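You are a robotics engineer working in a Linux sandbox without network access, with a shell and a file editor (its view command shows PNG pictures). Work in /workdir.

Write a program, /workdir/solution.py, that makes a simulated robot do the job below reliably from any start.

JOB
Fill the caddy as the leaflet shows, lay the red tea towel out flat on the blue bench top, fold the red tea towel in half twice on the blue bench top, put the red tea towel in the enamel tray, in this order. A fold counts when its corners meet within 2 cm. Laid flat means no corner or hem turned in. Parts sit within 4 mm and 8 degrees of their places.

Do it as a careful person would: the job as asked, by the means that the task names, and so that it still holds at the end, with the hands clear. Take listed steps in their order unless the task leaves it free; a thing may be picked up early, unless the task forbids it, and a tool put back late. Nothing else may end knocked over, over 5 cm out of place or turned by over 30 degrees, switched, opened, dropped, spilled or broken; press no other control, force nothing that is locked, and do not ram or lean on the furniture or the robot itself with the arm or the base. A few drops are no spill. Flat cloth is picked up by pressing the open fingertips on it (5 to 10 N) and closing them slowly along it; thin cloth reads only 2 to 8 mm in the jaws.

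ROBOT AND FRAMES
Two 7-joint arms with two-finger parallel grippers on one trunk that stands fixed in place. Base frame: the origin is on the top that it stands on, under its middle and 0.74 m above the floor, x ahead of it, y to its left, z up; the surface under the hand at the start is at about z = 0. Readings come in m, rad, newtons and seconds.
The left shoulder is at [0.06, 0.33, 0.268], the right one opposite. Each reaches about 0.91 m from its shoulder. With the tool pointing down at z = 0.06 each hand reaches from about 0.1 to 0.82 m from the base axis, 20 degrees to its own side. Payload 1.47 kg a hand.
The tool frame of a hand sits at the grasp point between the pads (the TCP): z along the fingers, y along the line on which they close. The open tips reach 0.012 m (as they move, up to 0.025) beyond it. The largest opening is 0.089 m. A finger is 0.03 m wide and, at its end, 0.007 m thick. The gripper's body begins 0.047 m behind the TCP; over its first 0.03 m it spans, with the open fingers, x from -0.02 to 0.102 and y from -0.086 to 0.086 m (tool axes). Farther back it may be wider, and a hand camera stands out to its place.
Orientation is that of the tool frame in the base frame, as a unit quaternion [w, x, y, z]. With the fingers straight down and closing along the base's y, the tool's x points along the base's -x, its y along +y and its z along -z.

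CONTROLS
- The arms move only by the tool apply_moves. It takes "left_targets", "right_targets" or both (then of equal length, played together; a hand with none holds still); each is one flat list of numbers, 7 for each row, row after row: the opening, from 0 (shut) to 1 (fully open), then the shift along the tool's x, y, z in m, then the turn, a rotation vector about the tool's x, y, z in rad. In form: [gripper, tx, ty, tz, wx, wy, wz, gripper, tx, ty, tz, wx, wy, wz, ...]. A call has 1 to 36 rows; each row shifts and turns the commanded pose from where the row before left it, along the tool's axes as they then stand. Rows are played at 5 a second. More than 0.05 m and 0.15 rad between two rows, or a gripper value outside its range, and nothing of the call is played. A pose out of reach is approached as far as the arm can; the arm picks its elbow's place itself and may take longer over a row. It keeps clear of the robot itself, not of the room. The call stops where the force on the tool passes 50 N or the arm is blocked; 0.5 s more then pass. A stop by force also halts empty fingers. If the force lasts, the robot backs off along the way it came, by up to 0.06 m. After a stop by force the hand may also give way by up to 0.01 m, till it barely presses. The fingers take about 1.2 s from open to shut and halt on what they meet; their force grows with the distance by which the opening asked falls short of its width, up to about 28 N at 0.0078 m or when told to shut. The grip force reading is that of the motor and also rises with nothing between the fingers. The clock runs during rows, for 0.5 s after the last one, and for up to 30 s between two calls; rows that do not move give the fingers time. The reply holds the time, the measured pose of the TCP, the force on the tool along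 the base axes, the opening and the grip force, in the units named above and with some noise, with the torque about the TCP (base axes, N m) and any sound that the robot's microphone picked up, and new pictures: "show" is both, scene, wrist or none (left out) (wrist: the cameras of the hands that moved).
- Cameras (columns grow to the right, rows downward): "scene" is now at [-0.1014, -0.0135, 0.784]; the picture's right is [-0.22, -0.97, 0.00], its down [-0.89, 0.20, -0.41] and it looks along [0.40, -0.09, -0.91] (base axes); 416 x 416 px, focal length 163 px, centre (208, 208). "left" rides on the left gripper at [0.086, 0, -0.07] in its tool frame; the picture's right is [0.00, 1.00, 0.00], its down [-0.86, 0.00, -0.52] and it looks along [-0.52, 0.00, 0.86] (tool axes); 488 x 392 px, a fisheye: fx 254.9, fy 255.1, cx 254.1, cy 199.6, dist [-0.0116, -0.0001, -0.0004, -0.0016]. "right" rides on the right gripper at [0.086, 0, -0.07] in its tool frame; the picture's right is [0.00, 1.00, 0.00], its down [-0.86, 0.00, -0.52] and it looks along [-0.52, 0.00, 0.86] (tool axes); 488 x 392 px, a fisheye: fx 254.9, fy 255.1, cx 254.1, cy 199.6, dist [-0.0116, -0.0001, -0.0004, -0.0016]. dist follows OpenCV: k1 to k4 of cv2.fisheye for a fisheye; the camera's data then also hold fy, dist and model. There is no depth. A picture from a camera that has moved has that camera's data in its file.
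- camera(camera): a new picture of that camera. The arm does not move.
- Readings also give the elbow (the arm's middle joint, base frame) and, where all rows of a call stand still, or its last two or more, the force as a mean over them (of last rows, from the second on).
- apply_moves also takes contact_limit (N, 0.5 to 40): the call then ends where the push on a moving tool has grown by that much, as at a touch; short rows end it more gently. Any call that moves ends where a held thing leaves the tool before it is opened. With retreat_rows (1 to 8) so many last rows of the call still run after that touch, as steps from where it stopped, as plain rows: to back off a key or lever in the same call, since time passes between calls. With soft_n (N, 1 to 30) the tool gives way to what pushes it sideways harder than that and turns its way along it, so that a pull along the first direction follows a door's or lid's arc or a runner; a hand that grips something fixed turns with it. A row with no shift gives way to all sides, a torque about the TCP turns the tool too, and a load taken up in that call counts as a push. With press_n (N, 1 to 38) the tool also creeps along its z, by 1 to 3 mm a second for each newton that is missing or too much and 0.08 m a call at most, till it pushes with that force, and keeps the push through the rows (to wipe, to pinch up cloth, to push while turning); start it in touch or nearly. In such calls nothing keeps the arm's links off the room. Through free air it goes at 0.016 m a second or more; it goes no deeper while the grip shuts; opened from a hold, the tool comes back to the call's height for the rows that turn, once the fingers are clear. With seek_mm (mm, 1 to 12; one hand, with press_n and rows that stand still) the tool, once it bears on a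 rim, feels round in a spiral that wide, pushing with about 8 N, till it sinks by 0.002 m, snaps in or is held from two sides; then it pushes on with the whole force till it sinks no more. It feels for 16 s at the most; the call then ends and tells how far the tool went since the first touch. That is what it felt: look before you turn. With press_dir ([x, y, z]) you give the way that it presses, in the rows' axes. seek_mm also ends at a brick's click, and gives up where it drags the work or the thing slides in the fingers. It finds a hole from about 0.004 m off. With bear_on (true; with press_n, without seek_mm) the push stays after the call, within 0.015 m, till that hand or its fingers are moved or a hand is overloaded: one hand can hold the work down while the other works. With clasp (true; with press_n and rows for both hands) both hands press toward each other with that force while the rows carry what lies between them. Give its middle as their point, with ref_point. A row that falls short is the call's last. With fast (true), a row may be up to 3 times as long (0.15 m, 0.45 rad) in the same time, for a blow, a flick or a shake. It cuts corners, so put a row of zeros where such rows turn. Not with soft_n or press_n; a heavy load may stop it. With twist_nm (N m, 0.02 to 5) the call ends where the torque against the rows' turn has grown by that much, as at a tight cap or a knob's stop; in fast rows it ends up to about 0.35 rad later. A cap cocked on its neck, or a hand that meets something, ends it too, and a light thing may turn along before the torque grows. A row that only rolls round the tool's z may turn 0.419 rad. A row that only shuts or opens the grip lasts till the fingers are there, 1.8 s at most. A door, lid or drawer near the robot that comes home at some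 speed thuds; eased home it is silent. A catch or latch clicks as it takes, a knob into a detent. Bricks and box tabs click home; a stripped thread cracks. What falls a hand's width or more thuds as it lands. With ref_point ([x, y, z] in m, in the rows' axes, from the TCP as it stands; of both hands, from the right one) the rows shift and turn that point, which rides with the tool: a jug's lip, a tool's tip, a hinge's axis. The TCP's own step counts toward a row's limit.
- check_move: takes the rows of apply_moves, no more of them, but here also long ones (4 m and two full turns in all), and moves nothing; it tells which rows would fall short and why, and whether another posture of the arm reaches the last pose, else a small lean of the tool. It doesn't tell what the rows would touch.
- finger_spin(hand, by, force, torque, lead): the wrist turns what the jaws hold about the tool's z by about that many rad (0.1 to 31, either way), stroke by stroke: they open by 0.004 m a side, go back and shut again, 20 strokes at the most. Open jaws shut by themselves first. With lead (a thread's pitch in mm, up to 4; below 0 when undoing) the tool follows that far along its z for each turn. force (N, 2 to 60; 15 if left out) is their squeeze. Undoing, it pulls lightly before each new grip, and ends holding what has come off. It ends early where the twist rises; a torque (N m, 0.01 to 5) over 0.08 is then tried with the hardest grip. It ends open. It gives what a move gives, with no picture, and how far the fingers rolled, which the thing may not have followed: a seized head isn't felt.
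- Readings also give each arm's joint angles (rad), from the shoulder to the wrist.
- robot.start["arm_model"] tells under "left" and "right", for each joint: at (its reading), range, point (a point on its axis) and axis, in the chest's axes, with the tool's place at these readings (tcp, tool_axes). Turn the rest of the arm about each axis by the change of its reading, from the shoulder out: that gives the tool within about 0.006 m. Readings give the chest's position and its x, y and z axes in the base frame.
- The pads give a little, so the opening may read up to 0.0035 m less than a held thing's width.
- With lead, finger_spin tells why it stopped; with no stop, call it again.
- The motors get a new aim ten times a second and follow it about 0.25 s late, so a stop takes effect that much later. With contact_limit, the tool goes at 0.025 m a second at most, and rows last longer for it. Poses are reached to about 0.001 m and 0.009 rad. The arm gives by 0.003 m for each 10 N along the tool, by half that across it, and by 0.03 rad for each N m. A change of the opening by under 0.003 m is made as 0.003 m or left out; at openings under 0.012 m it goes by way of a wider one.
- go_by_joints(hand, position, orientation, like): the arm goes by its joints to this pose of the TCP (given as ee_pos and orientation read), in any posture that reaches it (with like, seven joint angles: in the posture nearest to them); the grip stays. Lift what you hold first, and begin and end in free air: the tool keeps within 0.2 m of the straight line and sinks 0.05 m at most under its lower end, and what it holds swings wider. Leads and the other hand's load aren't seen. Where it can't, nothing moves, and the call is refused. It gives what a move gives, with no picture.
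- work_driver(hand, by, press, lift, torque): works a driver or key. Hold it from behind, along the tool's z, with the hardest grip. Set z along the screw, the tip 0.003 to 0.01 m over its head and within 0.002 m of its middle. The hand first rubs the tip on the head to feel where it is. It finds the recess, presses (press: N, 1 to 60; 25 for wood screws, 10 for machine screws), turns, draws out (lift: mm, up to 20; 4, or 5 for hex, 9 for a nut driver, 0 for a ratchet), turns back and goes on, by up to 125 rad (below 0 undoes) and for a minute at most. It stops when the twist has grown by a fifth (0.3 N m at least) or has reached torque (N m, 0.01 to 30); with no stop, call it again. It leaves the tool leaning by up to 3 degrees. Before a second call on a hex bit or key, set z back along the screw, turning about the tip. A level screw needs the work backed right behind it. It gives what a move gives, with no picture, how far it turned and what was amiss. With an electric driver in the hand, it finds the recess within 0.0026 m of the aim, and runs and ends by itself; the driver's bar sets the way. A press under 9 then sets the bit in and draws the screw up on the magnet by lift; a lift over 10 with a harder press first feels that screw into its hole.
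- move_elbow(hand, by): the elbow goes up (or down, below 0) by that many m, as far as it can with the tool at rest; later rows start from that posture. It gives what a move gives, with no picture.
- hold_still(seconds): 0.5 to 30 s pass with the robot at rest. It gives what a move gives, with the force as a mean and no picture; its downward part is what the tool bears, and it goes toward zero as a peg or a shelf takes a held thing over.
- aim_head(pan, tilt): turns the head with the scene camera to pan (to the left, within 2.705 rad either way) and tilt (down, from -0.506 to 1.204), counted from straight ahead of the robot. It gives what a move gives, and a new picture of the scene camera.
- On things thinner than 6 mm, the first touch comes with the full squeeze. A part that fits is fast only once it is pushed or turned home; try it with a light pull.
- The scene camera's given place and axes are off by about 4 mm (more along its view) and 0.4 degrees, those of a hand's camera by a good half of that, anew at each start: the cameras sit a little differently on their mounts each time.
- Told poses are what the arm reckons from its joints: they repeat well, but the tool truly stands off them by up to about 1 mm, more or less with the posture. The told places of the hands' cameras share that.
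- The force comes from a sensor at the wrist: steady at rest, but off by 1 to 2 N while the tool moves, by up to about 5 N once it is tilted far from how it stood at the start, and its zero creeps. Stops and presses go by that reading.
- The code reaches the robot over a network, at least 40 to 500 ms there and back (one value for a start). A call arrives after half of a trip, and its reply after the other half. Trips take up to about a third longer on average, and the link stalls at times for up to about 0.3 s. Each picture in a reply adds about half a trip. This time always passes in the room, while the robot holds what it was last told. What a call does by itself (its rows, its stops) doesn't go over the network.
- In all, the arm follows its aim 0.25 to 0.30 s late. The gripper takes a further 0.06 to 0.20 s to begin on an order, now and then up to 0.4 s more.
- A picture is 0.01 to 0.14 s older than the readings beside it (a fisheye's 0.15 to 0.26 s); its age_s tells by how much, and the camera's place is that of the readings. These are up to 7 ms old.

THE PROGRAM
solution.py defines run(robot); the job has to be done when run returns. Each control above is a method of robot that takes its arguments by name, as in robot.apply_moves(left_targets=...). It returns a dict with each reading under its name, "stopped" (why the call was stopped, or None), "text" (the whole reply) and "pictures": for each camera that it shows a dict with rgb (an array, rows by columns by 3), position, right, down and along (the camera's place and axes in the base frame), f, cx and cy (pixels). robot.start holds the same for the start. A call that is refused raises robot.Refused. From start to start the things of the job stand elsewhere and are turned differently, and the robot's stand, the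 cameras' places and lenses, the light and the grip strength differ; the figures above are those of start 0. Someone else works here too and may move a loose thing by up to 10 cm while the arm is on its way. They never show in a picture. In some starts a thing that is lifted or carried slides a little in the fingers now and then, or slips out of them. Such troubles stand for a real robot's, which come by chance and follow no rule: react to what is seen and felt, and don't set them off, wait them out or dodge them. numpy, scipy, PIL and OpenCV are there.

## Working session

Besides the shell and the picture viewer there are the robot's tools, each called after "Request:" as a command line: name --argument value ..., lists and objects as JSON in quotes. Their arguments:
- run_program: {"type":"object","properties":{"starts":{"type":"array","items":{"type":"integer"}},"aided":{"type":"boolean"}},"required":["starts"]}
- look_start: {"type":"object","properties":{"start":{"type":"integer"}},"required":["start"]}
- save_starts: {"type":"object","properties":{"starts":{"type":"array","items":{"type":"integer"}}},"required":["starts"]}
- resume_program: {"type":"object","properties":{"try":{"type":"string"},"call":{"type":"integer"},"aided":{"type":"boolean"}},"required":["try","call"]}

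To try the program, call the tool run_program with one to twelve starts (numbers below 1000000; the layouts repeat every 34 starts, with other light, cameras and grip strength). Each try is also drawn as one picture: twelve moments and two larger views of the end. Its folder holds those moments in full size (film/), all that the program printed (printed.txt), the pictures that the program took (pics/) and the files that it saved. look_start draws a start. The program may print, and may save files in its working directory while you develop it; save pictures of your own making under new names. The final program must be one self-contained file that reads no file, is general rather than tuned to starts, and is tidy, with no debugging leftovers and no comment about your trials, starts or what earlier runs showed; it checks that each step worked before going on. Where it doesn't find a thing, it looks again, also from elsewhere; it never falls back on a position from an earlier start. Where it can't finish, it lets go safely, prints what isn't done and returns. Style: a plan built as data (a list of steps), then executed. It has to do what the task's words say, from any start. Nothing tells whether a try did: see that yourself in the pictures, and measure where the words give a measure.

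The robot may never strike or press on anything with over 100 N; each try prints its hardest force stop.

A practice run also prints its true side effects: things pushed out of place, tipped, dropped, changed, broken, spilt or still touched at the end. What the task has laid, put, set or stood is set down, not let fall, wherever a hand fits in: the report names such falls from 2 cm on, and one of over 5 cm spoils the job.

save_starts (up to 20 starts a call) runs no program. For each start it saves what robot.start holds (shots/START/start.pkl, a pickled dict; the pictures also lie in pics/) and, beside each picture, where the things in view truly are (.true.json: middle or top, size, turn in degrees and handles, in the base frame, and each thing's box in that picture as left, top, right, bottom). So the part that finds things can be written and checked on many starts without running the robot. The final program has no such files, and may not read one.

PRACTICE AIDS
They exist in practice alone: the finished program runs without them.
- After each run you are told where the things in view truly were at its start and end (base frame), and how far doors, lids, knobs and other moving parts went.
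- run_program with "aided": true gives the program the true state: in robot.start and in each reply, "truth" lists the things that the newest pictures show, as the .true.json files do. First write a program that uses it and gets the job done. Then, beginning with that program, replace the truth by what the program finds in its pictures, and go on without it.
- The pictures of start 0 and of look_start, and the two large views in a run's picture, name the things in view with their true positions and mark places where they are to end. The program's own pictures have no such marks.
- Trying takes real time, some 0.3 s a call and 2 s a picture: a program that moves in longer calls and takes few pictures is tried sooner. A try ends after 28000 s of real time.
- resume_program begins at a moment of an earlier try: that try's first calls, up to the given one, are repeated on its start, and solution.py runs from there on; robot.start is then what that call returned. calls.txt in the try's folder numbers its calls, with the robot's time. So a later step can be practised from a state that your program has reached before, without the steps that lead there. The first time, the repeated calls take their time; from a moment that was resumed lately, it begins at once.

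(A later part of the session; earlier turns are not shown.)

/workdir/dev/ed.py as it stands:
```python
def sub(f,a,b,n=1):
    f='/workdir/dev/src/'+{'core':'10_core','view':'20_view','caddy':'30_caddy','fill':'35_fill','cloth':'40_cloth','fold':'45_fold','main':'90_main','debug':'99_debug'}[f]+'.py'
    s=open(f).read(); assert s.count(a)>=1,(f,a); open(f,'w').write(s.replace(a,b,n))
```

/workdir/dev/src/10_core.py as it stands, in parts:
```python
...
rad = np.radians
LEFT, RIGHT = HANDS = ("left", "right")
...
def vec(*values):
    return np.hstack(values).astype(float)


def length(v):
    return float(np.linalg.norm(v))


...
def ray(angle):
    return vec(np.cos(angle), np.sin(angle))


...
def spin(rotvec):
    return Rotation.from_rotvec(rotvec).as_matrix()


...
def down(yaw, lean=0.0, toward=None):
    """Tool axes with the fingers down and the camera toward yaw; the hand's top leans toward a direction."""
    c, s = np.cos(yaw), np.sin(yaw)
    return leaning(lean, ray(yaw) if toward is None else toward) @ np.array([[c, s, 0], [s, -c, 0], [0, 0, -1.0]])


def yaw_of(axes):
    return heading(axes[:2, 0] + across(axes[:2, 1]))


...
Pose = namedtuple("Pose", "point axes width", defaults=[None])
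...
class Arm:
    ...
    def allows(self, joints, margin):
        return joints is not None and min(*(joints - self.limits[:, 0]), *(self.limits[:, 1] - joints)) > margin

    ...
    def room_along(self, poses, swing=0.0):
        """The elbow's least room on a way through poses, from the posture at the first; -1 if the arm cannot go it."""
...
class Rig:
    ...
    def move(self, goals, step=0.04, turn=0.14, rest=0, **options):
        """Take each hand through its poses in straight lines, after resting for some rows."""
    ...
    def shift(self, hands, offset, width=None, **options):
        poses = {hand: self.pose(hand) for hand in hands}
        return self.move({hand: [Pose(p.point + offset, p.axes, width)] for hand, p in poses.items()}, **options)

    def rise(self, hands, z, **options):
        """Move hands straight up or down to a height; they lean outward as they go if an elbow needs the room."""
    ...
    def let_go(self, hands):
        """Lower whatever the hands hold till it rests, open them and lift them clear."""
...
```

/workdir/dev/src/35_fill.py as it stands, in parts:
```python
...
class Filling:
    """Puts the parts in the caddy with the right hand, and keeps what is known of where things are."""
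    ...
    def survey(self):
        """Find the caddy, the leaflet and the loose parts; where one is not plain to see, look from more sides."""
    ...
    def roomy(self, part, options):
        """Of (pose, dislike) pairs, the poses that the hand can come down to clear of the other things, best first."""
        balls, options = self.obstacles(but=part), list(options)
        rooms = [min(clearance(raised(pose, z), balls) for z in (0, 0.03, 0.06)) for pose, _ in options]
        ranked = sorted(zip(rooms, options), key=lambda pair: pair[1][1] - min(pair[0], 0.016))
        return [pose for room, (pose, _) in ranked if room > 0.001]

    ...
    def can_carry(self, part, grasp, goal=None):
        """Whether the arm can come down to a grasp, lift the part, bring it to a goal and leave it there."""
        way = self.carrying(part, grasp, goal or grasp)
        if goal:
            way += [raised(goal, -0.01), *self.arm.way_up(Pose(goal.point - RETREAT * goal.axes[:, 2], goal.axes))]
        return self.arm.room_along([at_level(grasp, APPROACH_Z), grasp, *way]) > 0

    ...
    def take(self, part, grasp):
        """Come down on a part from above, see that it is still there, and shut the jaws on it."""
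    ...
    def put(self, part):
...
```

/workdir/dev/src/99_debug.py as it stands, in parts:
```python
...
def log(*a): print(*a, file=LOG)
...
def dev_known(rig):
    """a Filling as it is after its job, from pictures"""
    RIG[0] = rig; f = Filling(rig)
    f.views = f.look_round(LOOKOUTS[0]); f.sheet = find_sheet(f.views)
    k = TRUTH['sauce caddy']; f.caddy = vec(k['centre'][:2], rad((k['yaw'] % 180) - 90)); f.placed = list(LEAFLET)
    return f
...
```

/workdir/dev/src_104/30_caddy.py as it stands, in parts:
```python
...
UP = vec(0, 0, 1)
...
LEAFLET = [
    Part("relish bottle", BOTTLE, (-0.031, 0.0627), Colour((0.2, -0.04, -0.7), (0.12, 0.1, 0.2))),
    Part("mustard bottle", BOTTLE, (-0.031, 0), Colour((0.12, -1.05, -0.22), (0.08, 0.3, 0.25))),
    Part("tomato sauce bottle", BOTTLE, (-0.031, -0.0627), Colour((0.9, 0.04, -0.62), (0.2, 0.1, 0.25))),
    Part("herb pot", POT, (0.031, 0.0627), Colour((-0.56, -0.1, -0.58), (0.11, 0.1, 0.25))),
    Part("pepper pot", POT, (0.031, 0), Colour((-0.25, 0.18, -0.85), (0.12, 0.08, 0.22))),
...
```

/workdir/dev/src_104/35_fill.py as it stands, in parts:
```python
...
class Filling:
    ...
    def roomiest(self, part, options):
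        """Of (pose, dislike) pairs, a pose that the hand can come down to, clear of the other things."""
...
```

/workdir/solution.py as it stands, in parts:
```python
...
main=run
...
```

```bash
cd /workdir/dev; python3 - <<'E'
from ed import sub
sub('core','def room_along(self, poses, swing=0.0):','def room_along(self, poses, swing=0.0, margin=0.0):')
sub('core','if not self.allows(joints, 0.08):\n                    return -1','if not self.allows(joints, margin):\n                    return -1')
sub('fill','grasp, *way]) > 0','grasp, *way], margin=0.08) > 0')
sub('fold','''(0.002, low, lean), (inmost + 0.005, low, lean),
                   (inmost, 0.75 * low, lean),''','''(0.002, low, lean), (inmost + 0.008, low, lean),
                   (inmost + 0.002, 0.7 * low, lean),''')
sub('fold','self.edge + 0.018 - far[hand][0]','self.edge + 0.017 - far[hand][0]')
sub('fold','if all(-0.006 < way < 0.004 for way in short.values()):','if all(-0.005 < way < 0.004 for way in short.values()):')
sub('fold','''            if length(corner - near[hand]) > 0.012:     # the lower layer has been dragged
                near[hand] = corner
''','''            dragged = corner - near[hand]       # what the shutting jaws have drawn in, they hold in excess
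            near[hand] = (corner if length(dragged) > 0.012 else near[hand]) + 2 * np.clip(dragged @ ahead - 0.007, 0, 0.007) * ahead
''')
sub('fold','(0.042, 0.006, 0.025, -20), (0.028, -0.008, 0.016, -20), (0.023, -0.008, 0.016, -20))','(0.04, 0.008, 0.025, -20), (0.026, -0.006, 0.016, -20), (0.021, -0.006, 0.016, -20))')
sub('debug','g = f.roomiest(part, [(Pose(point, down(yaw, rad(22)), 0.06), 0.001 * abs(yaw - 2 * np.sin(100 * point[0]))) for yaw in rad(np.arange(-150, 121, 15))])',
 'g = f.roomy(part, [(Pose(point, down(yaw, rad(22)), 0.06), 0.001 * abs(yaw - 2 * np.sin(100 * point[0]))) for yaw in rad(np.arange(-150, 121, 15))])[0]')
E
cat build.sh; cd ..; time OMP_NUM_THREADS=1 python3 dev/mock.py
```

```text
#!/bin/bash
# build.sh 'line'...  : dev build with a custom run(); 'main' : the real run() with logging; no arguments: the final program
cd /workdir
if [ $# -eq 0 ]; then python3 dev/final.py; else
cat dev/src/[1-9]*.py > solution.py
{ echo; echo 'main=run'; echo 'def run(robot):'; echo '    robot=Spy(robot)'; echo '    try:'; for l in "$@"; do echo "        $l"; done; echo '    except Exception: log("CRASH",traceback.format_exc())'; } >> solution.py
fi; python3 -m py_compile solution.py
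1 ok [ 0.412 -0.246] {} {'turn_s8': ('right', 0, -0.07)}
5 ok [ 0.412 -0.255] {} {'turn_s8': ('right', 0, -0.07)}
6 ok [ 0.412 -0.205] {} {'turn_s8': ('right', 0, -0.07)}
8 ok [ 0.412 -0.254] {} {'turn_s8': ('right', 0, -0.07)}
11 ok [ 0.412 -0.255] {} {'turn_s8': ('right', 0, -0.07)}
16 ok [ 0.412 -0.205] {} {'turn_s8': ('right', 0, -0.07)}
23 ok [ 0.362 -0.255] {} {'turn_s8': ('right', 0, -0.13)}
31 ok [ 0.412 -0.205] {} {'turn_s8': ('right', 0, -0.07)}
33 ok [ 0.362 -0.248] {} {'turn_s8': ('right', 0, -0.13)}
real	2m25.511s
user	2m24.419s
sys	0m0.876s
```

```bash
cd /workdir/dev; cat >> src/99_debug.py <<'E'
def dev_toppling(robot, count=1):
    """the whole job, with some parts toppled just before their turn"""
    rng = np.random.default_rng(int(robot.start['pictures']['scene']['rgb'].sum()))
    which = [LEAFLET[i] for i in rng.choice(6, count, replace=False)]; put = Filling.put
    def toppled(f, part):
        rig = f.rig
        if part in which:
            try:
                f.survey()
                point = f.loose[part].foot + part.kind.grip_z * UP; pref = rng.uniform(-2.5, 2)
                g = next(g for g in f.roomy(part, [(Pose(point, down(yaw, rad(22)), 0.06), 0.003 * abs(yaw - pref)) for yaw in rad(np.arange(-150, 121, 15))]) if f.can_carry(part, g))
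                f.take(part, g)
                d = vec(ray(yaw_of(g.axes)), 0); R = spin(np.cross(d, UP) * rad(42))
                foot = f.loose[part].foot + 0.014 * UP + 0.03 * d
                rig.shift([RIGHT], 0.014 * UP)
                rig.move({RIGHT: [Pose(foot + R @ (part.kind.grip_z * UP), R @ g.axes)]})
                rig.shift([RIGHT], 0, width=0.07); rig.rise([RIGHT], 0.2); rig.robot.hold_still(seconds=2)
                log("TOPPLED", part.name, -d)
            except (Failed, StopIteration, KeyError) as e:
                log("NOT TOPPLED", part.name, repr(e)); rig.let_go([RIGHT])
            f.loose = {}
        put(f, part)
    Filling.put = toppled
    main(robot)
E
./build.sh 'dev_toppling(robot)'; cd ..; python3 -c "print([(s,s%34) for s in (435,438,412,413,414,415,419,422,426,428,431,441)])"
```

```text
[(435, 27), (438, 30), (412, 4), (413, 5), (414, 6), (415, 7), (419, 11), (422, 14), (426, 18), (428, 20), (431, 23), (441, 33)]
```

Request:
run_program --starts '[435,438,412,413,414,415,419,422,426,428,431,441]' --aided true

```text
start 435: the program ran to its end; ended at 620 s after 292 calls; force stops 0; side effects: none; picture: runs/113_start435/film.png
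truly, at the start (base frame, m): sauce caddy middle [0.499, -0.637, 0.017], turned 89.0 degrees; tomato sauce bottle middle [0.315, -0.773, 0.065], turned -156.0 degrees; mustard bottle middle [0.371, -0.523, 0.065], turned -89.0 degrees; relish bottle middle [0.264, -0.573, 0.065], turned 73.0 degrees; salt pot middle [0.392, -0.683, 0.035], turned -166.0 degrees; pepper pot middle [0.356, -0.585, 0.035], turned 9.0 degrees; herb pot middle [0.247, -0.7, 0.035], turned 15.0 degrees; red tea towel middle [0.315, -0.288, 0.003], its own corners [[0.385, -0.246, 0.002], [0.124, -0.091, 0.004], [0.304, -0.314, 0.002], [0.5, -0.487, 0.004]], 72% lying open; blue bench top top [0.24, -0.3, 0.0], turned 90.0 degrees; towel tray top [0.395, 0.045, 0.004], turned 90.0 degrees; leaflet middle [0.07, -0.643, 0.133], turned 102.0 degrees; enamel tray middle [0.395, 0.045, 0.015], turned 90.0 degrees
truly, at the end (base frame, m): sauce caddy middle [0.499, -0.637, 0.017], turned 89.0 degrees; mustard bottle middle [0.469, -0.636, 0.073], turned -87.0 degrees; relish bottle middle [0.469, -0.574, 0.073], turned 73.0 degrees; pepper pot middle [0.532, -0.637, 0.043], turned -36.0 degrees; herb pot middle [0.533, -0.574, 0.043], turned 14.0 degrees; red tea towel middle [0.405, 0.044, 0.008], its own corners [[0.519, 0.107, 0.007], [0.519, 0.11, 0.005], [0.517, 0.114, 0.009], [0.519, 0.111, 0.008]], 26% lying open; blue bench top top [0.24, -0.3, 0.0], turned 90.0 degrees; towel tray top [0.395, 0.045, 0.004], turned 90.0 degrees; enamel tray middle [0.395, 0.045, 0.015], turned 90.0 degrees
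The caddy is filled, and the towel lies folded in the tray.

start 438: the program ran to its end; ended at 507 s after 239 calls; force stops 0; side effects: none; picture: runs/113_start438/film.png
truly, at the start (base frame, m): sauce caddy middle [0.513, -0.635, 0.017], turned 94.0 degrees; tomato sauce bottle middle [0.349, -0.543, 0.065], turned -131.0 degrees; mustard bottle middle [0.249, -0.613, 0.065], turned 166.0 degrees; relish bottle middle [0.284, -0.691, 0.065], turned -81.0 degrees; salt pot middle [0.432, -0.825, 0.035], turned 125.0 degrees; pepper pot middle [0.366, -0.624, 0.035], turned -82.0 degrees; herb pot middle [0.382, -0.702, 0.035], turned 155.0 degrees; red tea towel middle [0.377, -0.287, 0.003], its own corners [[0.45, -0.245, 0.002], [0.192, -0.085, 0.004], [0.365, -0.313, 0.002], [0.558, -0.49, 0.004]], 72% lying open; blue bench top top [0.24, -0.3, 0.0], turned 90.0 degrees; towel tray top [0.395, 0.045, 0.004], turned 90.0 degrees; leaflet middle [0.087, -0.652, 0.133], turned 91.0 degrees; enamel tray middle [0.395, 0.045, 0.015], turned 90.0 degrees
truly, at the end (base frame, m): sauce caddy middle [0.513, -0.635, 0.017], turned 94.0 degrees; tomato sauce bottle middle [0.488, -0.701, 0.073], turned -128.0 degrees; mustard bottle middle [0.483, -0.637, 0.073], turned 170.0 degrees; relish bottle middle [0.479, -0.574, 0.073], turned -77.0 degrees; salt pot middle [0.544, -0.632, 0.043], turned 129.0 degrees; pepper pot middle [0.289, -0.57, 0.035], turned -86.0 degrees; herb pot middle [0.541, -0.569, 0.043], turned -155.0 degrees; red tea towel middle [0.377, -0.287, 0.003], its own corners [[0.45, -0.245, 0.002], [0.192, -0.085, 0.004], [0.365, -0.313, 0.002], [0.558, -0.49, 0.004]], 72% lying open; blue bench top top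 [0.24, -0.3, 0.0], turned 90.0 degrees; towel tray top [0.395, 0.045, 0.004], turned 90.0 degrees; leaflet middle [0.087, -0.652, 0.133], turned 91.0 degrees
Stopped: there is no room for the hand at the salt pot. Not done: put the salt pot in the caddy; lay the towel out flat; fold the towel in half; turn the folded towel to the bench's edge; fold the towel in half again; turn the towel's hems to the bench's edge; put the towel in the tray.

start 412: the program ran to its end; ended at 541 s after 282 calls; force stops 0; side effects: none; picture: runs/113_start412/film.png
truly, at the start (base frame, m): sauce caddy middle [0.49, -0.675, 0.017], turned 83.0 degrees; tomato sauce bottle middle [0.267, -0.471, 0.065], turned -164.0 degrees; mustard bottle middle [0.29, -0.551, 0.065], turned 171.0 degrees; relish bottle middle [0.268, -0.711, 0.065], turned 119.0 degrees; salt pot middle [0.262, -0.634, 0.035], turned 145.0 degrees; pepper pot middle [0.365, -0.527, 0.035], turned -10.0 degrees; herb pot middle [0.315, -0.822, 0.035], turned -14.0 degrees; red tea towel middle [0.401, -0.303, 0.003], its own corners [[0.476, -0.266, 0.002], [0.228, -0.09, 0.004], [0.388, -0.327, 0.002], [0.569, -0.516, 0.004]], 72% lying open; blue bench top top [0.24, -0.3, 0.0], turned 90.0 degrees; towel tray top [0.395, 0.045, 0.004], turned 90.0 degrees; leaflet middle [0.038, -0.659, 0.133], turned 95.0 degrees; enamel tray middle [0.395, 0.045, 0.015], turned 90.0 degrees
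truly, at the end (base frame, m): sauce caddy middle [0.49, -0.675, 0.017], turned 83.0 degrees; relish bottle middle [0.467, -0.609, 0.073], turned 113.0 degrees; herb pot middle [0.53, -0.615, 0.043], turned -20.0 degrees; red tea towel middle [0.406, 0.046, 0.008], its own corners [[0.517, 0.114, 0.007], [0.518, 0.115, 0.005], [0.517, 0.115, 0.01], [0.519, 0.114, 0.008]], 26% lying open; blue bench top top [0.24, -0.3, 0.0], turned 90.0 degrees; towel tray top [0.395, 0.045, 0.004], turned 90.0 degrees; enamel tray middle [0.395, 0.045, 0.015], turned 90.0 degrees
The caddy is filled, and the towel lies folded in the tray.

start 413: the program ran to its end; ended at 654 s after 342 calls; force stops 0; side effects: none; picture: runs/113_start413/film.png
truly, at the start (base frame, m): sauce caddy middle [0.489, -0.702, 0.017], turned 72.0 degrees; tomato sauce bottle middle [0.545, -0.511, 0.065], turned 68.0 degrees; mustard bottle middle [0.377, -0.495, 0.065], turned -7.0 degrees; relish bottle middle [0.251, -0.675, 0.065], turned 42.0 degrees; salt pot middle [0.307, -0.471, 0.035], turned 157.0 degrees; pepper pot middle [0.173, -0.419, 0.035], turned -152.0 degrees; herb pot middle [0.357, -0.771, 0.035], turned 91.0 degrees; red tea towel middle [0.373, -0.258, 0.003], its own corners [[0.445, -0.219, 0.002], [0.19, -0.054, 0.004], [0.361, -0.283, 0.002], [0.551, -0.463, 0.004]], 72% lying open; blue bench top top [0.24, -0.25, 0.0], turned 90.0 degrees; towel tray top [0.395, 0.095, 0.004], turned 90.0 degrees; leaflet middle [0.065, -0.679, 0.133], turned 81.0 degrees; enamel tray middle [0.395, 0.095, 0.015], turned 90.0 degrees
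truly, at the end (base frame, m): red tea towel middle [0.404, 0.099, 0.008], its own corners [[0.519, 0.165, 0.007], [0.518, 0.16, 0.005], [0.517, 0.165, 0.01], [0.521, 0.166, 0.008]], 27% lying open; blue bench top top [0.24, -0.25, 0.0], turned 90.0 degrees; towel tray top [0.395, 0.095, 0.004], turned 90.0 degrees; enamel tray middle [0.395, 0.095, 0.015], turned 90.0 degrees
The caddy is filled, and the towel lies folded in the tray.

start 414: the program ran to its end; ended at 698 s after 334 calls; force stops 0; side effects: none; picture: runs/113_start414/film.png
truly, at the start (base frame, m): sauce caddy middle [0.489, -0.563, 0.017], turned 93.0 degrees; tomato sauce bottle middle [0.322, -0.533, 0.065], turned 14.0 degrees; mustard bottle middle [0.385, -0.569, 0.065], turned 88.0 degrees; relish bottle middle [0.344, -0.417, 0.065], turned -19.0 degrees; salt pot middle [0.268, -0.712, 0.035], turned -92.0 degrees; pepper pot middle [0.355, -0.724, 0.035], turned 61.0 degrees; herb pot middle [0.385, -0.648, 0.035], turned 36.0 degrees; red tea towel middle [0.398, -0.201, 0.003], its own corners [[0.471, -0.161, 0.002], [0.216, 0.005, 0.004], [0.387, -0.227, 0.002], [0.575, -0.407, 0.003]], 72% lying open; blue bench top top [0.24, -0.2, 0.0], turned 90.0 degrees; towel tray top [0.395, 0.145, 0.004], turned 90.0 degrees; leaflet middle [0.113, -0.644, 0.133], turned 85.0 degrees; enamel tray middle [0.395, 0.145, 0.015], turned 90.0 degrees
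truly, at the end (base frame, m): sauce caddy middle [0.489, -0.563, 0.017], turned 93.0 degrees; relish bottle middle [0.457, -0.501, 0.073], turned -31.0 degrees; herb pot middle [0.519, -0.498, 0.043], turned 174.0 degrees; red tea towel middle [0.407, 0.15, 0.008], its own corners [[0.517, 0.224, 0.006], [0.519, 0.219, 0.005], [0.51, 0.227, 0.009], [0.515, 0.225, 0.008]], 27% lying open; blue bench top top [0.24, -0.2, 0.0], turned 90.0 degrees; towel tray top [0.395, 0.145, 0.004], turned 90.0 degrees; enamel tray middle [0.395, 0.145, 0.015], turned 90.0 degrees
The caddy is filled, and the towel lies folded in the tray.

start 415: the program ran to its end; ended at 628 s after 302 calls; force stops 0; side effects: none; picture: runs/113_start415/film.png
truly, at the start (base frame, m): sauce caddy middle [0.444, -0.643, 0.017], turned 94.0 degrees; tomato sauce bottle middle [0.12, -0.469, 0.065], turned 68.0 degrees; mustard bottle middle [0.255, -0.62, 0.065], turned 156.0 degrees; relish bottle middle [0.319, -0.547, 0.065], turned -94.0 degrees; salt pot middle [0.245, -0.727, 0.035], turned -84.0 degrees; pepper pot middle [0.35, -0.807, 0.035], turned -82.0 degrees; herb pot middle [0.281, -0.791, 0.035], turned -73.0 degrees; red tea towel middle [0.333, -0.303, 0.003], its own corners [[0.404, -0.261, 0.002], [0.143, -0.106, 0.004], [0.321, -0.329, 0.002], [0.518, -0.502, 0.004]], 72% lying open; blue bench top top [0.19, -0.3, 0.0], turned 90.0 degrees; towel tray top [0.345, 0.045, 0.004], turned 90.0 degrees; leaflet middle [0.001, -0.74, 0.133], turned 83.0 degrees; enamel tray middle [0.345, 0.045, 0.015], turned 90.0 degrees
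truly, at the end (base frame, m): sauce caddy middle [0.444, -0.643, 0.017], turned 94.0 degrees; tomato sauce bottle middle [0.418, -0.708, 0.073], turned 71.0 degrees; mustard bottle middle [0.414, -0.645, 0.073], turned 159.0 degrees; relish bottle middle [0.411, -0.581, 0.073], turned 37.0 degrees; salt pot middle [0.48, -0.704, 0.043], turned -80.0 degrees; pepper pot middle [0.476, -0.642, 0.043], turned -79.0 degrees; herb pot middle [0.472, -0.579, 0.043], turned -54.0 degrees; red tea towel middle [0.36, 0.046, 0.008], its own corners [[0.474, 0.116, 0.006], [0.472, 0.119, 0.005], [0.473, 0.11, 0.01], [0.474, 0.111, 0.008]], 28% lying open; blue bench top top [0.19, -0.3, 0.0], turned 90.0 degrees; towel tray top [0.345, 0.045, 0.004], turned 90.0 degrees; enamel tray middle [0.345, 0.045, 0.015], turned 90.0 degrees
The caddy is filled, and the towel lies folded in the tray.

start 419: the program ran to its end; ended at 661 s after 344 calls; force stops 1, the hardest at 50 N; side effects: none; picture: runs/113_start419/film.png
truly, at the start (base frame, m): sauce caddy middle [0.511, -0.638, 0.017], turned 93.0 degrees; tomato sauce bottle middle [0.344, -0.475, 0.065], turned 144.0 degrees; mustard bottle middle [0.334, -0.633, 0.065], turned -9.0 degrees; relish bottle middle [0.301, -0.559, 0.065], turned -144.0 degrees; salt pot middle [0.391, -0.752, 0.035], turned -5.0 degrees; pepper pot middle [0.327, -0.784, 0.035], turned -114.0 degrees; herb pot middle [0.394, -0.572, 0.035], turned -89.0 degrees; red tea towel middle [0.364, -0.24, 0.003], its own corners [[0.436, -0.199, 0.002], [0.18, -0.036, 0.004], [0.352, -0.265, 0.002], [0.543, -0.443, 0.004]], 72% lying open; blue bench top top [0.24, -0.25, 0.0], turned 90.0 degrees; towel tray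 top [0.395, 0.095, 0.004], turned 90.0 degrees; leaflet middle [0.08, -0.7, 0.133], turned 93.0 degrees; enamel tray middle [0.395, 0.095, 0.015], turned 90.0 degrees
truly, at the end (base frame, m): sauce caddy middle [0.511, -0.637, 0.017], turned 93.0 degrees; relish bottle middle [0.477, -0.575, 0.073], turned -132.0 degrees; herb pot middle [0.539, -0.571, 0.043], turned 69.0 degrees; red tea towel middle [0.409, 0.099, 0.009], its own corners [[0.522, 0.172, 0.006], [0.521, 0.176, 0.005], [0.518, 0.159, 0.01], [0.521, 0.157, 0.008]], 27% lying open; blue bench top top [0.24, -0.25, 0.0], turned 90.0 degrees; towel tray top [0.395, 0.095, 0.004], turned 90.0 degrees; enamel tray middle [0.395, 0.095, 0.015], turned 90.0 degrees
The caddy is filled, and the towel lies folded in the tray.

start 422: the program ran to its end; ended at 633 s after 292 calls; force stops 0; side effects: none; picture: runs/113_start422/film.png
truly, at the start (base frame, m): sauce caddy middle [0.488, -0.777, 0.017], turned 93.0 degrees; tomato sauce bottle middle [0.279, -0.578, 0.065], turned -60.0 degrees; mustard bottle middle [0.377, -0.597, 0.065], turned -60.0 degrees; relish bottle middle [0.531, -0.562, 0.065], turned 30.0 degrees; salt pot middle [0.315, -0.742, 0.035], turned 73.0 degrees; pepper pot middle [0.486, -0.629, 0.035], turned 134.0 degrees; herb pot middle [0.235, -0.682, 0.035], turned -152.0 degrees; red tea towel middle [0.371, -0.292, 0.003], its own corners [[0.444, -0.251, 0.002], [0.187, -0.088, 0.005], [0.358, -0.317, 0.002], [0.55, -0.496, 0.004]], 72% lying open; blue bench top top [0.24, -0.3, 0.0], turned 90.0 degrees; towel tray top [0.395, 0.045, 0.004], turned 90.0 degrees; leaflet middle [0.057, -0.686, 0.133], turned 83.0 degrees; enamel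 tray middle [0.395, 0.045, 0.015], turned 90.0 degrees
truly, at the end (base frame, m): sauce caddy middle [0.488, -0.777, 0.017], turned 93.0 degrees; red tea towel middle [0.408, 0.048, 0.008], its own corners [[0.518, 0.119, 0.007], [0.519, 0.121, 0.005], [0.517, 0.118, 0.01], [0.522, 0.116, 0.008]], 27% lying open; blue bench top top [0.24, -0.3, 0.0], turned 90.0 degrees; towel tray top [0.395, 0.045, 0.004], turned 90.0 degrees; enamel tray middle [0.395, 0.045, 0.015], turned 90.0 degrees
The caddy is filled, and the towel lies folded in the tray.

start 426: the program ran to its end; ended at 576 s after 298 calls; force stops 0; side effects: none; picture: runs/113_start426/film.png
truly, at the start (base frame, m): sauce caddy middle [0.491, -0.749, 0.017], turned -89.0 degrees; tomato sauce bottle middle [0.41, -0.609, 0.065], turned -77.0 degrees; mustard bottle middle [0.309, -0.595, 0.065], turned 45.0 degrees; relish bottle middle [0.109, -0.453, 0.065], turned -69.0 degrees; salt pot middle [0.538, -0.544, 0.035], turned 103.0 degrees; pepper pot middle [0.309, -0.837, 0.035], turned -179.0 degrees; herb pot middle [0.38, -0.762, 0.035], turned 118.0 degrees; red tea towel middle [0.398, -0.296, 0.003], its own corners [[0.47, -0.258, 0.002], [0.222, -0.085, 0.004], [0.384, -0.321, 0.002], [0.569, -0.506, 0.004]], 72% lying open; blue bench top top [0.24, -0.3, 0.0], turned 90.0 degrees; towel tray top [0.395, 0.045, 0.004], turned 90.0 degrees; leaflet middle [0.05, -0.735, 0.133], turned 102.0 degrees; enamel tray middle [0.395, 0.045, 0.015], turned 90.0 degrees
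truly, at the end (base frame, m): sauce caddy middle [0.491, -0.748, 0.017], turned -89.0 degrees; red tea towel middle [0.399, 0.049, 0.007], its own corners [[0.515, 0.125, 0.007], [0.513, 0.124, 0.005], [0.506, 0.111, 0.01], [0.513, 0.112, 0.008]], 27% lying open; blue bench top top [0.24, -0.3, 0.0], turned 90.0 degrees; towel tray top [0.395, 0.045, 0.004], turned 90.0 degrees; enamel tray middle [0.395, 0.045, 0.015], turned 90.0 degrees
The caddy is filled, and the towel lies folded in the tray.

start 428: the program ran to its end; ended at 675 s after 317 calls; force stops 0; side effects: none; picture: runs/113_start428/film.png
truly, at the start (base frame, m): sauce caddy middle [0.511, -0.697, 0.017], turned 85.0 degrees; tomato sauce bottle middle [0.308, -0.579, 0.065], turned 18.0 degrees; mustard bottle middle [0.347, -0.801, 0.065], turned 18.0 degrees; relish bottle middle [0.31, -0.718, 0.065], turned -4.0 degrees; salt pot middle [0.386, -0.68, 0.035], turned -44.0 degrees; pepper pot middle [0.303, -0.489, 0.035], turned 77.0 degrees; herb pot middle [0.213, -0.644, 0.035], turned 69.0 degrees; red tea towel middle [0.415, -0.304, 0.003], its own corners [[0.486, -0.263, 0.002], [0.228, -0.104, 0.005], [0.404, -0.33, 0.002], [0.597, -0.506, 0.004]], 72% lying open; blue bench top top [0.24, -0.3, 0.0], turned 90.0 degrees; towel tray top [0.395, 0.045, 0.004], turned 90.0 degrees; leaflet middle [0.044, -0.647, 0.133], turned 85.0 degrees; enamel tray middle [0.395, 0.045, 0.015], turned 90.0 degrees
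truly, at the end (base frame, m): sauce caddy middle [0.51, -0.696, 0.017], turned 85.0 degrees; relish bottle middle [0.486, -0.629, 0.073], turned 5.0 degrees; herb pot middle [0.547, -0.638, 0.043], turned 63.0 degrees; red tea towel middle [0.403, 0.045, 0.008], its own corners [[0.517, 0.118, 0.007], [0.516, 0.115, 0.005], [0.513, 0.111, 0.01], [0.518, 0.112, 0.008]], 27% lying open; blue bench top top [0.24, -0.3, 0.0], turned 90.0 degrees; towel tray top [0.395, 0.045, 0.004], turned 90.0 degrees; enamel tray middle [0.395, 0.045, 0.015], turned 90.0 degrees
The caddy is filled, and the towel lies folded in the tray.

start 431: the program ran to its end; ended at 610 s after 303 calls; force stops 0; side effects: none; picture: runs/113_start431/film.png
truly, at the start (base frame, m): sauce caddy middle [0.453, -0.595, 0.017], turned 93.0 degrees; tomato sauce bottle middle [0.202, -0.586, 0.065], turned -147.0 degrees; mustard bottle middle [0.161, -0.73, 0.065], turned 142.0 degrees; relish bottle middle [0.291, -0.811, 0.065], turned -20.0 degrees; salt pot middle [0.171, -0.481, 0.035], turned -77.0 degrees; pepper pot middle [0.322, -0.703, 0.035], turned -148.0 degrees; herb pot middle [0.313, -0.601, 0.035], turned 117.0 degrees; red tea towel middle [0.367, -0.245, 0.003], its own corners [[0.44, -0.205, 0.002], [0.185, -0.039, 0.004], [0.356, -0.27, 0.002], [0.544, -0.451, 0.003]], 72% lying open; blue bench top top [0.19, -0.25, 0.0], turned 90.0 degrees; towel tray top [0.345, 0.095, 0.004], turned 90.0 degrees; leaflet middle [0.009, -0.67, 0.133], turned 93.0 degrees; enamel tray middle [0.345, 0.095, 0.015], turned 90.0 degrees
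truly, at the end (base frame, m): sauce caddy middle [0.452, -0.596, 0.017], turned 91.0 degrees; mustard bottle middle [0.42, -0.597, 0.073], turned 138.0 degrees; relish bottle middle [0.419, -0.535, 0.073], turned -24.0 degrees; herb pot middle [0.48, -0.533, 0.043], turned 178.0 degrees; red tea towel middle [0.353, 0.096, 0.008], its own corners [[0.463, 0.162, 0.006], [0.455, 0.166, 0.005], [0.467, 0.167, 0.009], [0.471, 0.168, 0.006]], 28% lying open; blue bench top top [0.19, -0.25, 0.0], turned 90.0 degrees; towel tray top [0.345, 0.095, 0.004], turned 90.0 degrees; enamel tray middle [0.345, 0.095, 0.015], turned 90.0 degrees
The caddy is filled, and the towel lies folded in the tray.

start 441: the program ran to its end; ended at 674 s after 332 calls; force stops 0; side effects: none; picture: runs/113_start441/film.png
truly, at the start (base frame, m): sauce caddy middle [0.447, -0.584, 0.017], turned -82.0 degrees; tomato sauce bottle middle [0.321, -0.472, 0.065], turned 178.0 degrees; mustard bottle middle [0.151, -0.745, 0.065], turned 73.0 degrees; relish bottle middle [0.19, -0.51, 0.065], turned 12.0 degrees; salt pot middle [0.336, -0.675, 0.035], turned -154.0 degrees; pepper pot middle [0.329, -0.77, 0.035], turned 120.0 degrees; herb pot middle [0.304, -0.558, 0.035], turned -167.0 degrees; red tea towel middle [0.334, -0.239, 0.003], its own corners [[0.406, -0.197, 0.002], [0.146, -0.04, 0.005], [0.322, -0.265, 0.002], [0.517, -0.44, 0.004]], 72% lying open; blue bench top top [0.19, -0.25, 0.0], turned 90.0 degrees; towel tray top [0.345, 0.095, 0.004], turned 90.0 degrees; leaflet middle [-0.012, -0.648, 0.133], turned 96.0 degrees; enamel tray middle [0.345, 0.095, 0.015], turned 90.0 degrees
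truly, at the end (base frame, m): sauce caddy middle [0.447, -0.584, 0.017], turned -82.0 degrees; tomato sauce bottle middle [0.47, -0.516, 0.073], turned 176.0 degrees; mustard bottle middle [0.478, -0.579, 0.073], turned 85.0 degrees; salt pot middle [0.407, -0.528, 0.043], turned -90.0 degrees; pepper pot middle [0.417, -0.59, 0.043], turned 97.0 degrees; red tea towel middle [0.359, 0.097, 0.009], its own corners [[0.474, 0.159, 0.006], [0.471, 0.164, 0.005], [0.473, 0.16, 0.009], [0.474, 0.158, 0.008]], 26% lying open; blue bench top top [0.19, -0.25, 0.0], turned 90.0 degrees; towel tray top [0.345, 0.095, 0.004], turned 90.0 degrees; enamel tray middle [0.345, 0.095, 0.015], turned 90.0 degrees
The caddy is filled, and the towel lies folded in the tray.
```

```bash
cd /workdir; python3 dev/f9.py 113; python3 dev/g1.py 113; grep -E "STEP|TOPPLED|TROUBLE|FOUND (pepper|salt)|pose|STILL|SEATED|>>" runs/113_start438/log.txt | cut -c1-170 | sed -n '/STEP put the herb/,$p' | head -70
```

```text
 113:412 f1   0  -2,  1   0 | f2 e  -2   2 top   3  -2 low   2   1 | end e  -0  -0 top   2  -1 low   1   1 | gap   5   5 | 161 471, 235 176, 241 174
 113:413 f1  -4   0, -4   0 | f2 e  -2  -2 top   5   0 low   0  -5 | end e  -0  -3 top   4   1 low  -1  -5 | gap   7   7 | 165 469, 235 179, 238 178
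 113:414 f1  -4  -1,  1   1 | f2 e   4  -3 top   6  -2 low   1  -4 | end e   6  -4 top   5  -2 low   2  -5 | gap  10  13 | 164 473, 242 169, 246 170
 113:415 f1   1   0, -3   2 | f2 e   0   8 top   4   0 low  -1   2 | end e  -0   7 top   1   1 low  -2   3 | gap  10  10 | 163 482, 230 182, 243 172
 113:419 f1   4   3, -1   0 | f2 e  -2  16 top   4  -1 low  -3   4 | end e   2  16 top   3  -2 low  -1   4 | gap  19  19 | 165 471, 239 170, 237 177
 113:422 f1   2  -3,  2  -1 | f2 e  -2   4 top   6  -3 low   3   1 | end e  -1   3 top   5  -2 low   1   2 | gap   8   7 | 162 468, 236 171, 241 172
 113:426 f1  -1   1, -3  -1 | f2 e   2  15 top   6   1 low  -1  -1 | end e   4  13 top   7   1 low  -2  -1 | gap  17  17 | 161 469, 239 169, 239 177
 113:428 f1  -2   3, -5   0 | f2 e   1   7 top   7   0 low  -1  -2 | end e   1   5 top   5   1 low  -1  -3 | gap  10   9 | 163 468, 236 172, 239 170
 113:431 f1   3   0, -2   2 | f2 e -11  -4 top   5   0 low  -1   3 | end e -10  -4 top   4   1 low  -8   4 | gap  14  16 | 163 482, 243 173, 247 171
 113:435 f1   2  -1,  3   3 | f2 e  -2  -1 top   3  -4 low   0   2 | end e   1  -4 top   2  -3 low   0   3 | gap   5   8 | 167 478, 244 170, 242 179
 113:441 f1   6   1,  0   1 | f2 e  -6   4 top   3  -2 low  -2   6 | end e  -1   2 top   1  -2 low  -3   5 | gap  12   7 | 167 483, 234 178, 240 183
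    mean f1   1   0, -1   1 | f2 e  -2   4 top   5  -1 low  -0   1 | end e   0   3 top   4  -1 low  -1   1 | gap  11  11 | 164 474, 238 173, 241 175
     std f1   3   2,  2   1 | f2 e   4   7 top   1   1 low   2   3 | end e   4   7 top   2   2 low   3   3 | gap   4   5 |   2   6,   4   4,   3   4
113:412 | L drag   1   2   2   2 seen   3  sc z 34 x -12  err   0  -2 z  3  vs aim   1 | R drag   3   3   3   2 seen   3  sc z 33 x -15  err   1   0 z  3  vs aim   2
113:413 | L drag   1   1   2   2 seen   3  sc z 38 x -16  err  -4   0 z  3  vs aim   0 | R drag   0  -1  -1  -1 seen   2  sc z 34 x -18  err  -4   0 z  2  vs aim   0
113:414 | L drag   0   3   7   7 seen   7  sc z 30 x -15  err  -4  -1 z  2  vs aim   3 | R drag   3   2   2   2 seen   3  sc z 34 x -15  err   1   1 z  3  vs aim   2
113:415 | L drag   4   5   5   5 seen   2  sc z 33 x -10  err   1   0 z  5  vs aim   2 | R drag   3   3   3   3 seen   5  sc z 36 x -16  err  -3   2 z  2  vs aim   0
113:419 | L drag   0   3   3   3 seen   5  sc z 28 x -17  err   4   3 z  3  vs aim   5 | R drag   1   1   0   0 seen   5  sc z 34 x -16  err  -1   0 z  3  vs aim   3
113:422 | L drag   0   1   2   1 seen   0  sc z 32 x -15  err   2  -3 z  3  vs aim   3 | R drag   1   1   1   0 seen   1  sc z 35 x -17  err   2  -1 z  2  vs aim   2
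113:426 | L drag   2   3   6   6 seen   0  sc z 34 x -15  err  -1   1 z  3  vs aim   2 | R drag   0  -2  -3  -4 seen   0  sc z 36 x -19  err  -3  -1 z  3  vs aim  -1
113:428 | L drag   0   1   6   6 seen   0  sc z 36 x -13  err  -2   3 z  3  vs aim   3 | R drag   0  -3  -4  -8 seen   3  sc z 34 x -19  err  -5   0 z  3  vs aim  -1
113:431 | L drag   1   2   2   2 seen   2  sc z 32 x -15  err   3   0 z  3  vs aim   4 | R drag   3   3   3   3 seen   4  sc z 35 x -15  err  -2   2 z  2  vs aim   2
113:435 | L drag   1   1   1   1 seen   3  sc z 34 x -14  err   2  -1 z  3  vs aim   3 | R drag   3   4   3   3 seen   4  sc z 34 x -15  err   3   3 z  3  vs aim   5
113:441 | L drag   3   3   3   3 seen   2  sc z 31 x -11  err   6   1 z  6  vs aim   7 | R drag   5   4   3   3 seen   5  sc z 32 x -13  err   0   1 z  3  vs aim   3
STEP put the herb pot in the caddy call 50
pose [ 0.382 -0.701  0.06 ] yaw -45 lean -0
STILL 0.73 0.73 err [0. 1. 0.] tilt 0
  >> stopped in row 6 (right hand): the force on the tool changed by as much as was asked; the commanded pose now lies on the row's line, as far along as the tool got
SEATED 1.00 err [ 0.  -0.7  0. ] tilt 0
STEP put the pepper pot in the caddy call 64
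FOUND pepper pot [ 0.3662 -0.6231  0.    ] [0. 0. 1.] 0.69 err [0.2 0.9 0. ] tilt 0
FOUND salt pot [ 0.433  -0.8238  0.    ] [0. 0. 1.] 0.85 err [1.  1.2 0. ] tilt 0
STILL 0.77 0.77 err [0.2 0.9 0. ] tilt 0
TOPPLED pepper pot [-0.2588 -0.9659 -0.    ]
FOUND pepper pot [ 0.433  -0.8242  0.    ] [0. 0. 1.] 0.44 err [  68.  -193.2   19. ] tilt 90
FOUND salt pot [ 0.4329 -0.8243  0.    ] [0. 0. 1.] 0.83 err [0.9 0.7 0. ] tilt 0
FOUND pepper pot [ 0.4329 -0.8242  0.    ] [0. 0. 1.] 0.41 err [  67.9 -193.2   19. ] tilt 90
FOUND salt pot [ 0.4329 -0.8242  0.    ] [0. 0. 1.] 0.86 err [0.9 0.8 0. ] tilt 0
pose [ 0.4329 -0.8242  0.06  ] yaw 0 lean -0
STILL 0.31 0.33 err [  67.9 -193.2   19. ] tilt 90
  >> stopped in row 6 (right hand): the force on the tool changed by as much as was asked; the commanded pose now lies on the row's line, as far along as the tool got
SEATED 0.90 err [180.5  -1.6  27. ] tilt 90
STEP put the salt pot in the caddy call 109
pose [ 0.4329 -0.8242  0.06  ] yaw 0 lean -0
STILL 0.02 0.03 err [-111.1 -192.2   -8. ] tilt 0
TROUBLE the salt pot is not where it was
FOUND salt pot [ 0.3718 -0.5962  0.016 ] [-0.174  -0.9847  0.    ] 0.63 err [-178.3    1.4  -27. ] tilt 0
FOUND salt pot [ 0.372 -0.597  0.016] [-0.1749 -0.9846  0.    ] 0.67 err [-178.1    0.6  -27. ] tilt 0
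pose [ 0.362  -0.6533  0.0312] yaw -100 lean 25 to [ 0.2967 -0.5563  0.0572] yaw -116
STILL 0.54 0.67 err [-178.1    0.6  -27. ] tilt 0
  >> stopped in row 17 (right hand): the force on the tool changed by as much as was asked; the commanded pose now lies on the row's line, as far along as the tool got
FOUND salt pot [ 0.1983 -0.5003  0.016 ] [-0.5176  0.8556  0.    ] 0.55 err [-363.8  161.7  -27. ] tilt 0
FOUND salt pot [ 0.1869 -0.7958  0.016 ] [-0.2719 -0.9623  0.    ] 0.54 err [-366.6 -197.5  -27. ] tilt 0
TROUBLE there is no room for the hand at the salt pot
FOUND salt pot [ 0.1973 -0.5034  0.016 ] [-0.6236  0.7818  0.    ] 0.59 err [-368.5  155.9  -27. ] tilt 0
FOUND salt pot [ 0.188  -0.7953  0.016 ] [-0.3243 -0.946   0.    ] 0.53 err [-367.4 -196.4  -27. ] tilt 0
TROUBLE there is no room for the hand at the salt pot
FOUND salt pot [ 0.19   -0.4942  0.016 ] [-0.4834  0.8754  0.    ] 0.57 err [-371.   168.5  -27. ] tilt 0
FOUND salt pot [ 0.1899 -0.4979  0.016 ] [-0.4805  0.877   0.    ] 0.53 err [-370.9  164.7  -27. ] tilt 0
TROUBLE there is no room for the hand at the salt pot
FOUND salt pot [ 0.2008 -0.4964  0.016 ] [-0.4643  0.8857  0.    ] 0.53 err [-359.5  166.6  -27. ] tilt 0
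FOUND salt pot [ 0.1903 -0.5041  0.016 ] [-0.3882  0.9216  0.    ] 0.52 err [-367.3  160.1  -27. ] tilt 0
TROUBLE there is no room for the hand at the salt pot
FOUND salt pot [ 0.2013 -0.495   0.016 ] [-0.4816  0.8764  0.    ] 0.52 err [-359.6  167.6  -27. ] tilt 0
FOUND salt pot [ 0.1893 -0.5027  0.016 ] [-0.3829  0.9238  0.    ] 0.51 err [-368.1  161.7  -27. ] tilt 0
TROUBLE there is no room for the hand at the salt pot
FOUND salt pot [ 0.1856 -0.7979  0.016 ] [-0.2617 -0.9652  0.    ] 0.52 err [-367.5 -199.7  -27. ] tilt 0
FOUND salt pot [ 0.1896 -0.5008  0.016 ] [-0.4366  0.8997  0.    ] 0.51 err [-369.7  162.6  -27. ] tilt 0
TROUBLE there is no room for the hand at the salt pot
```

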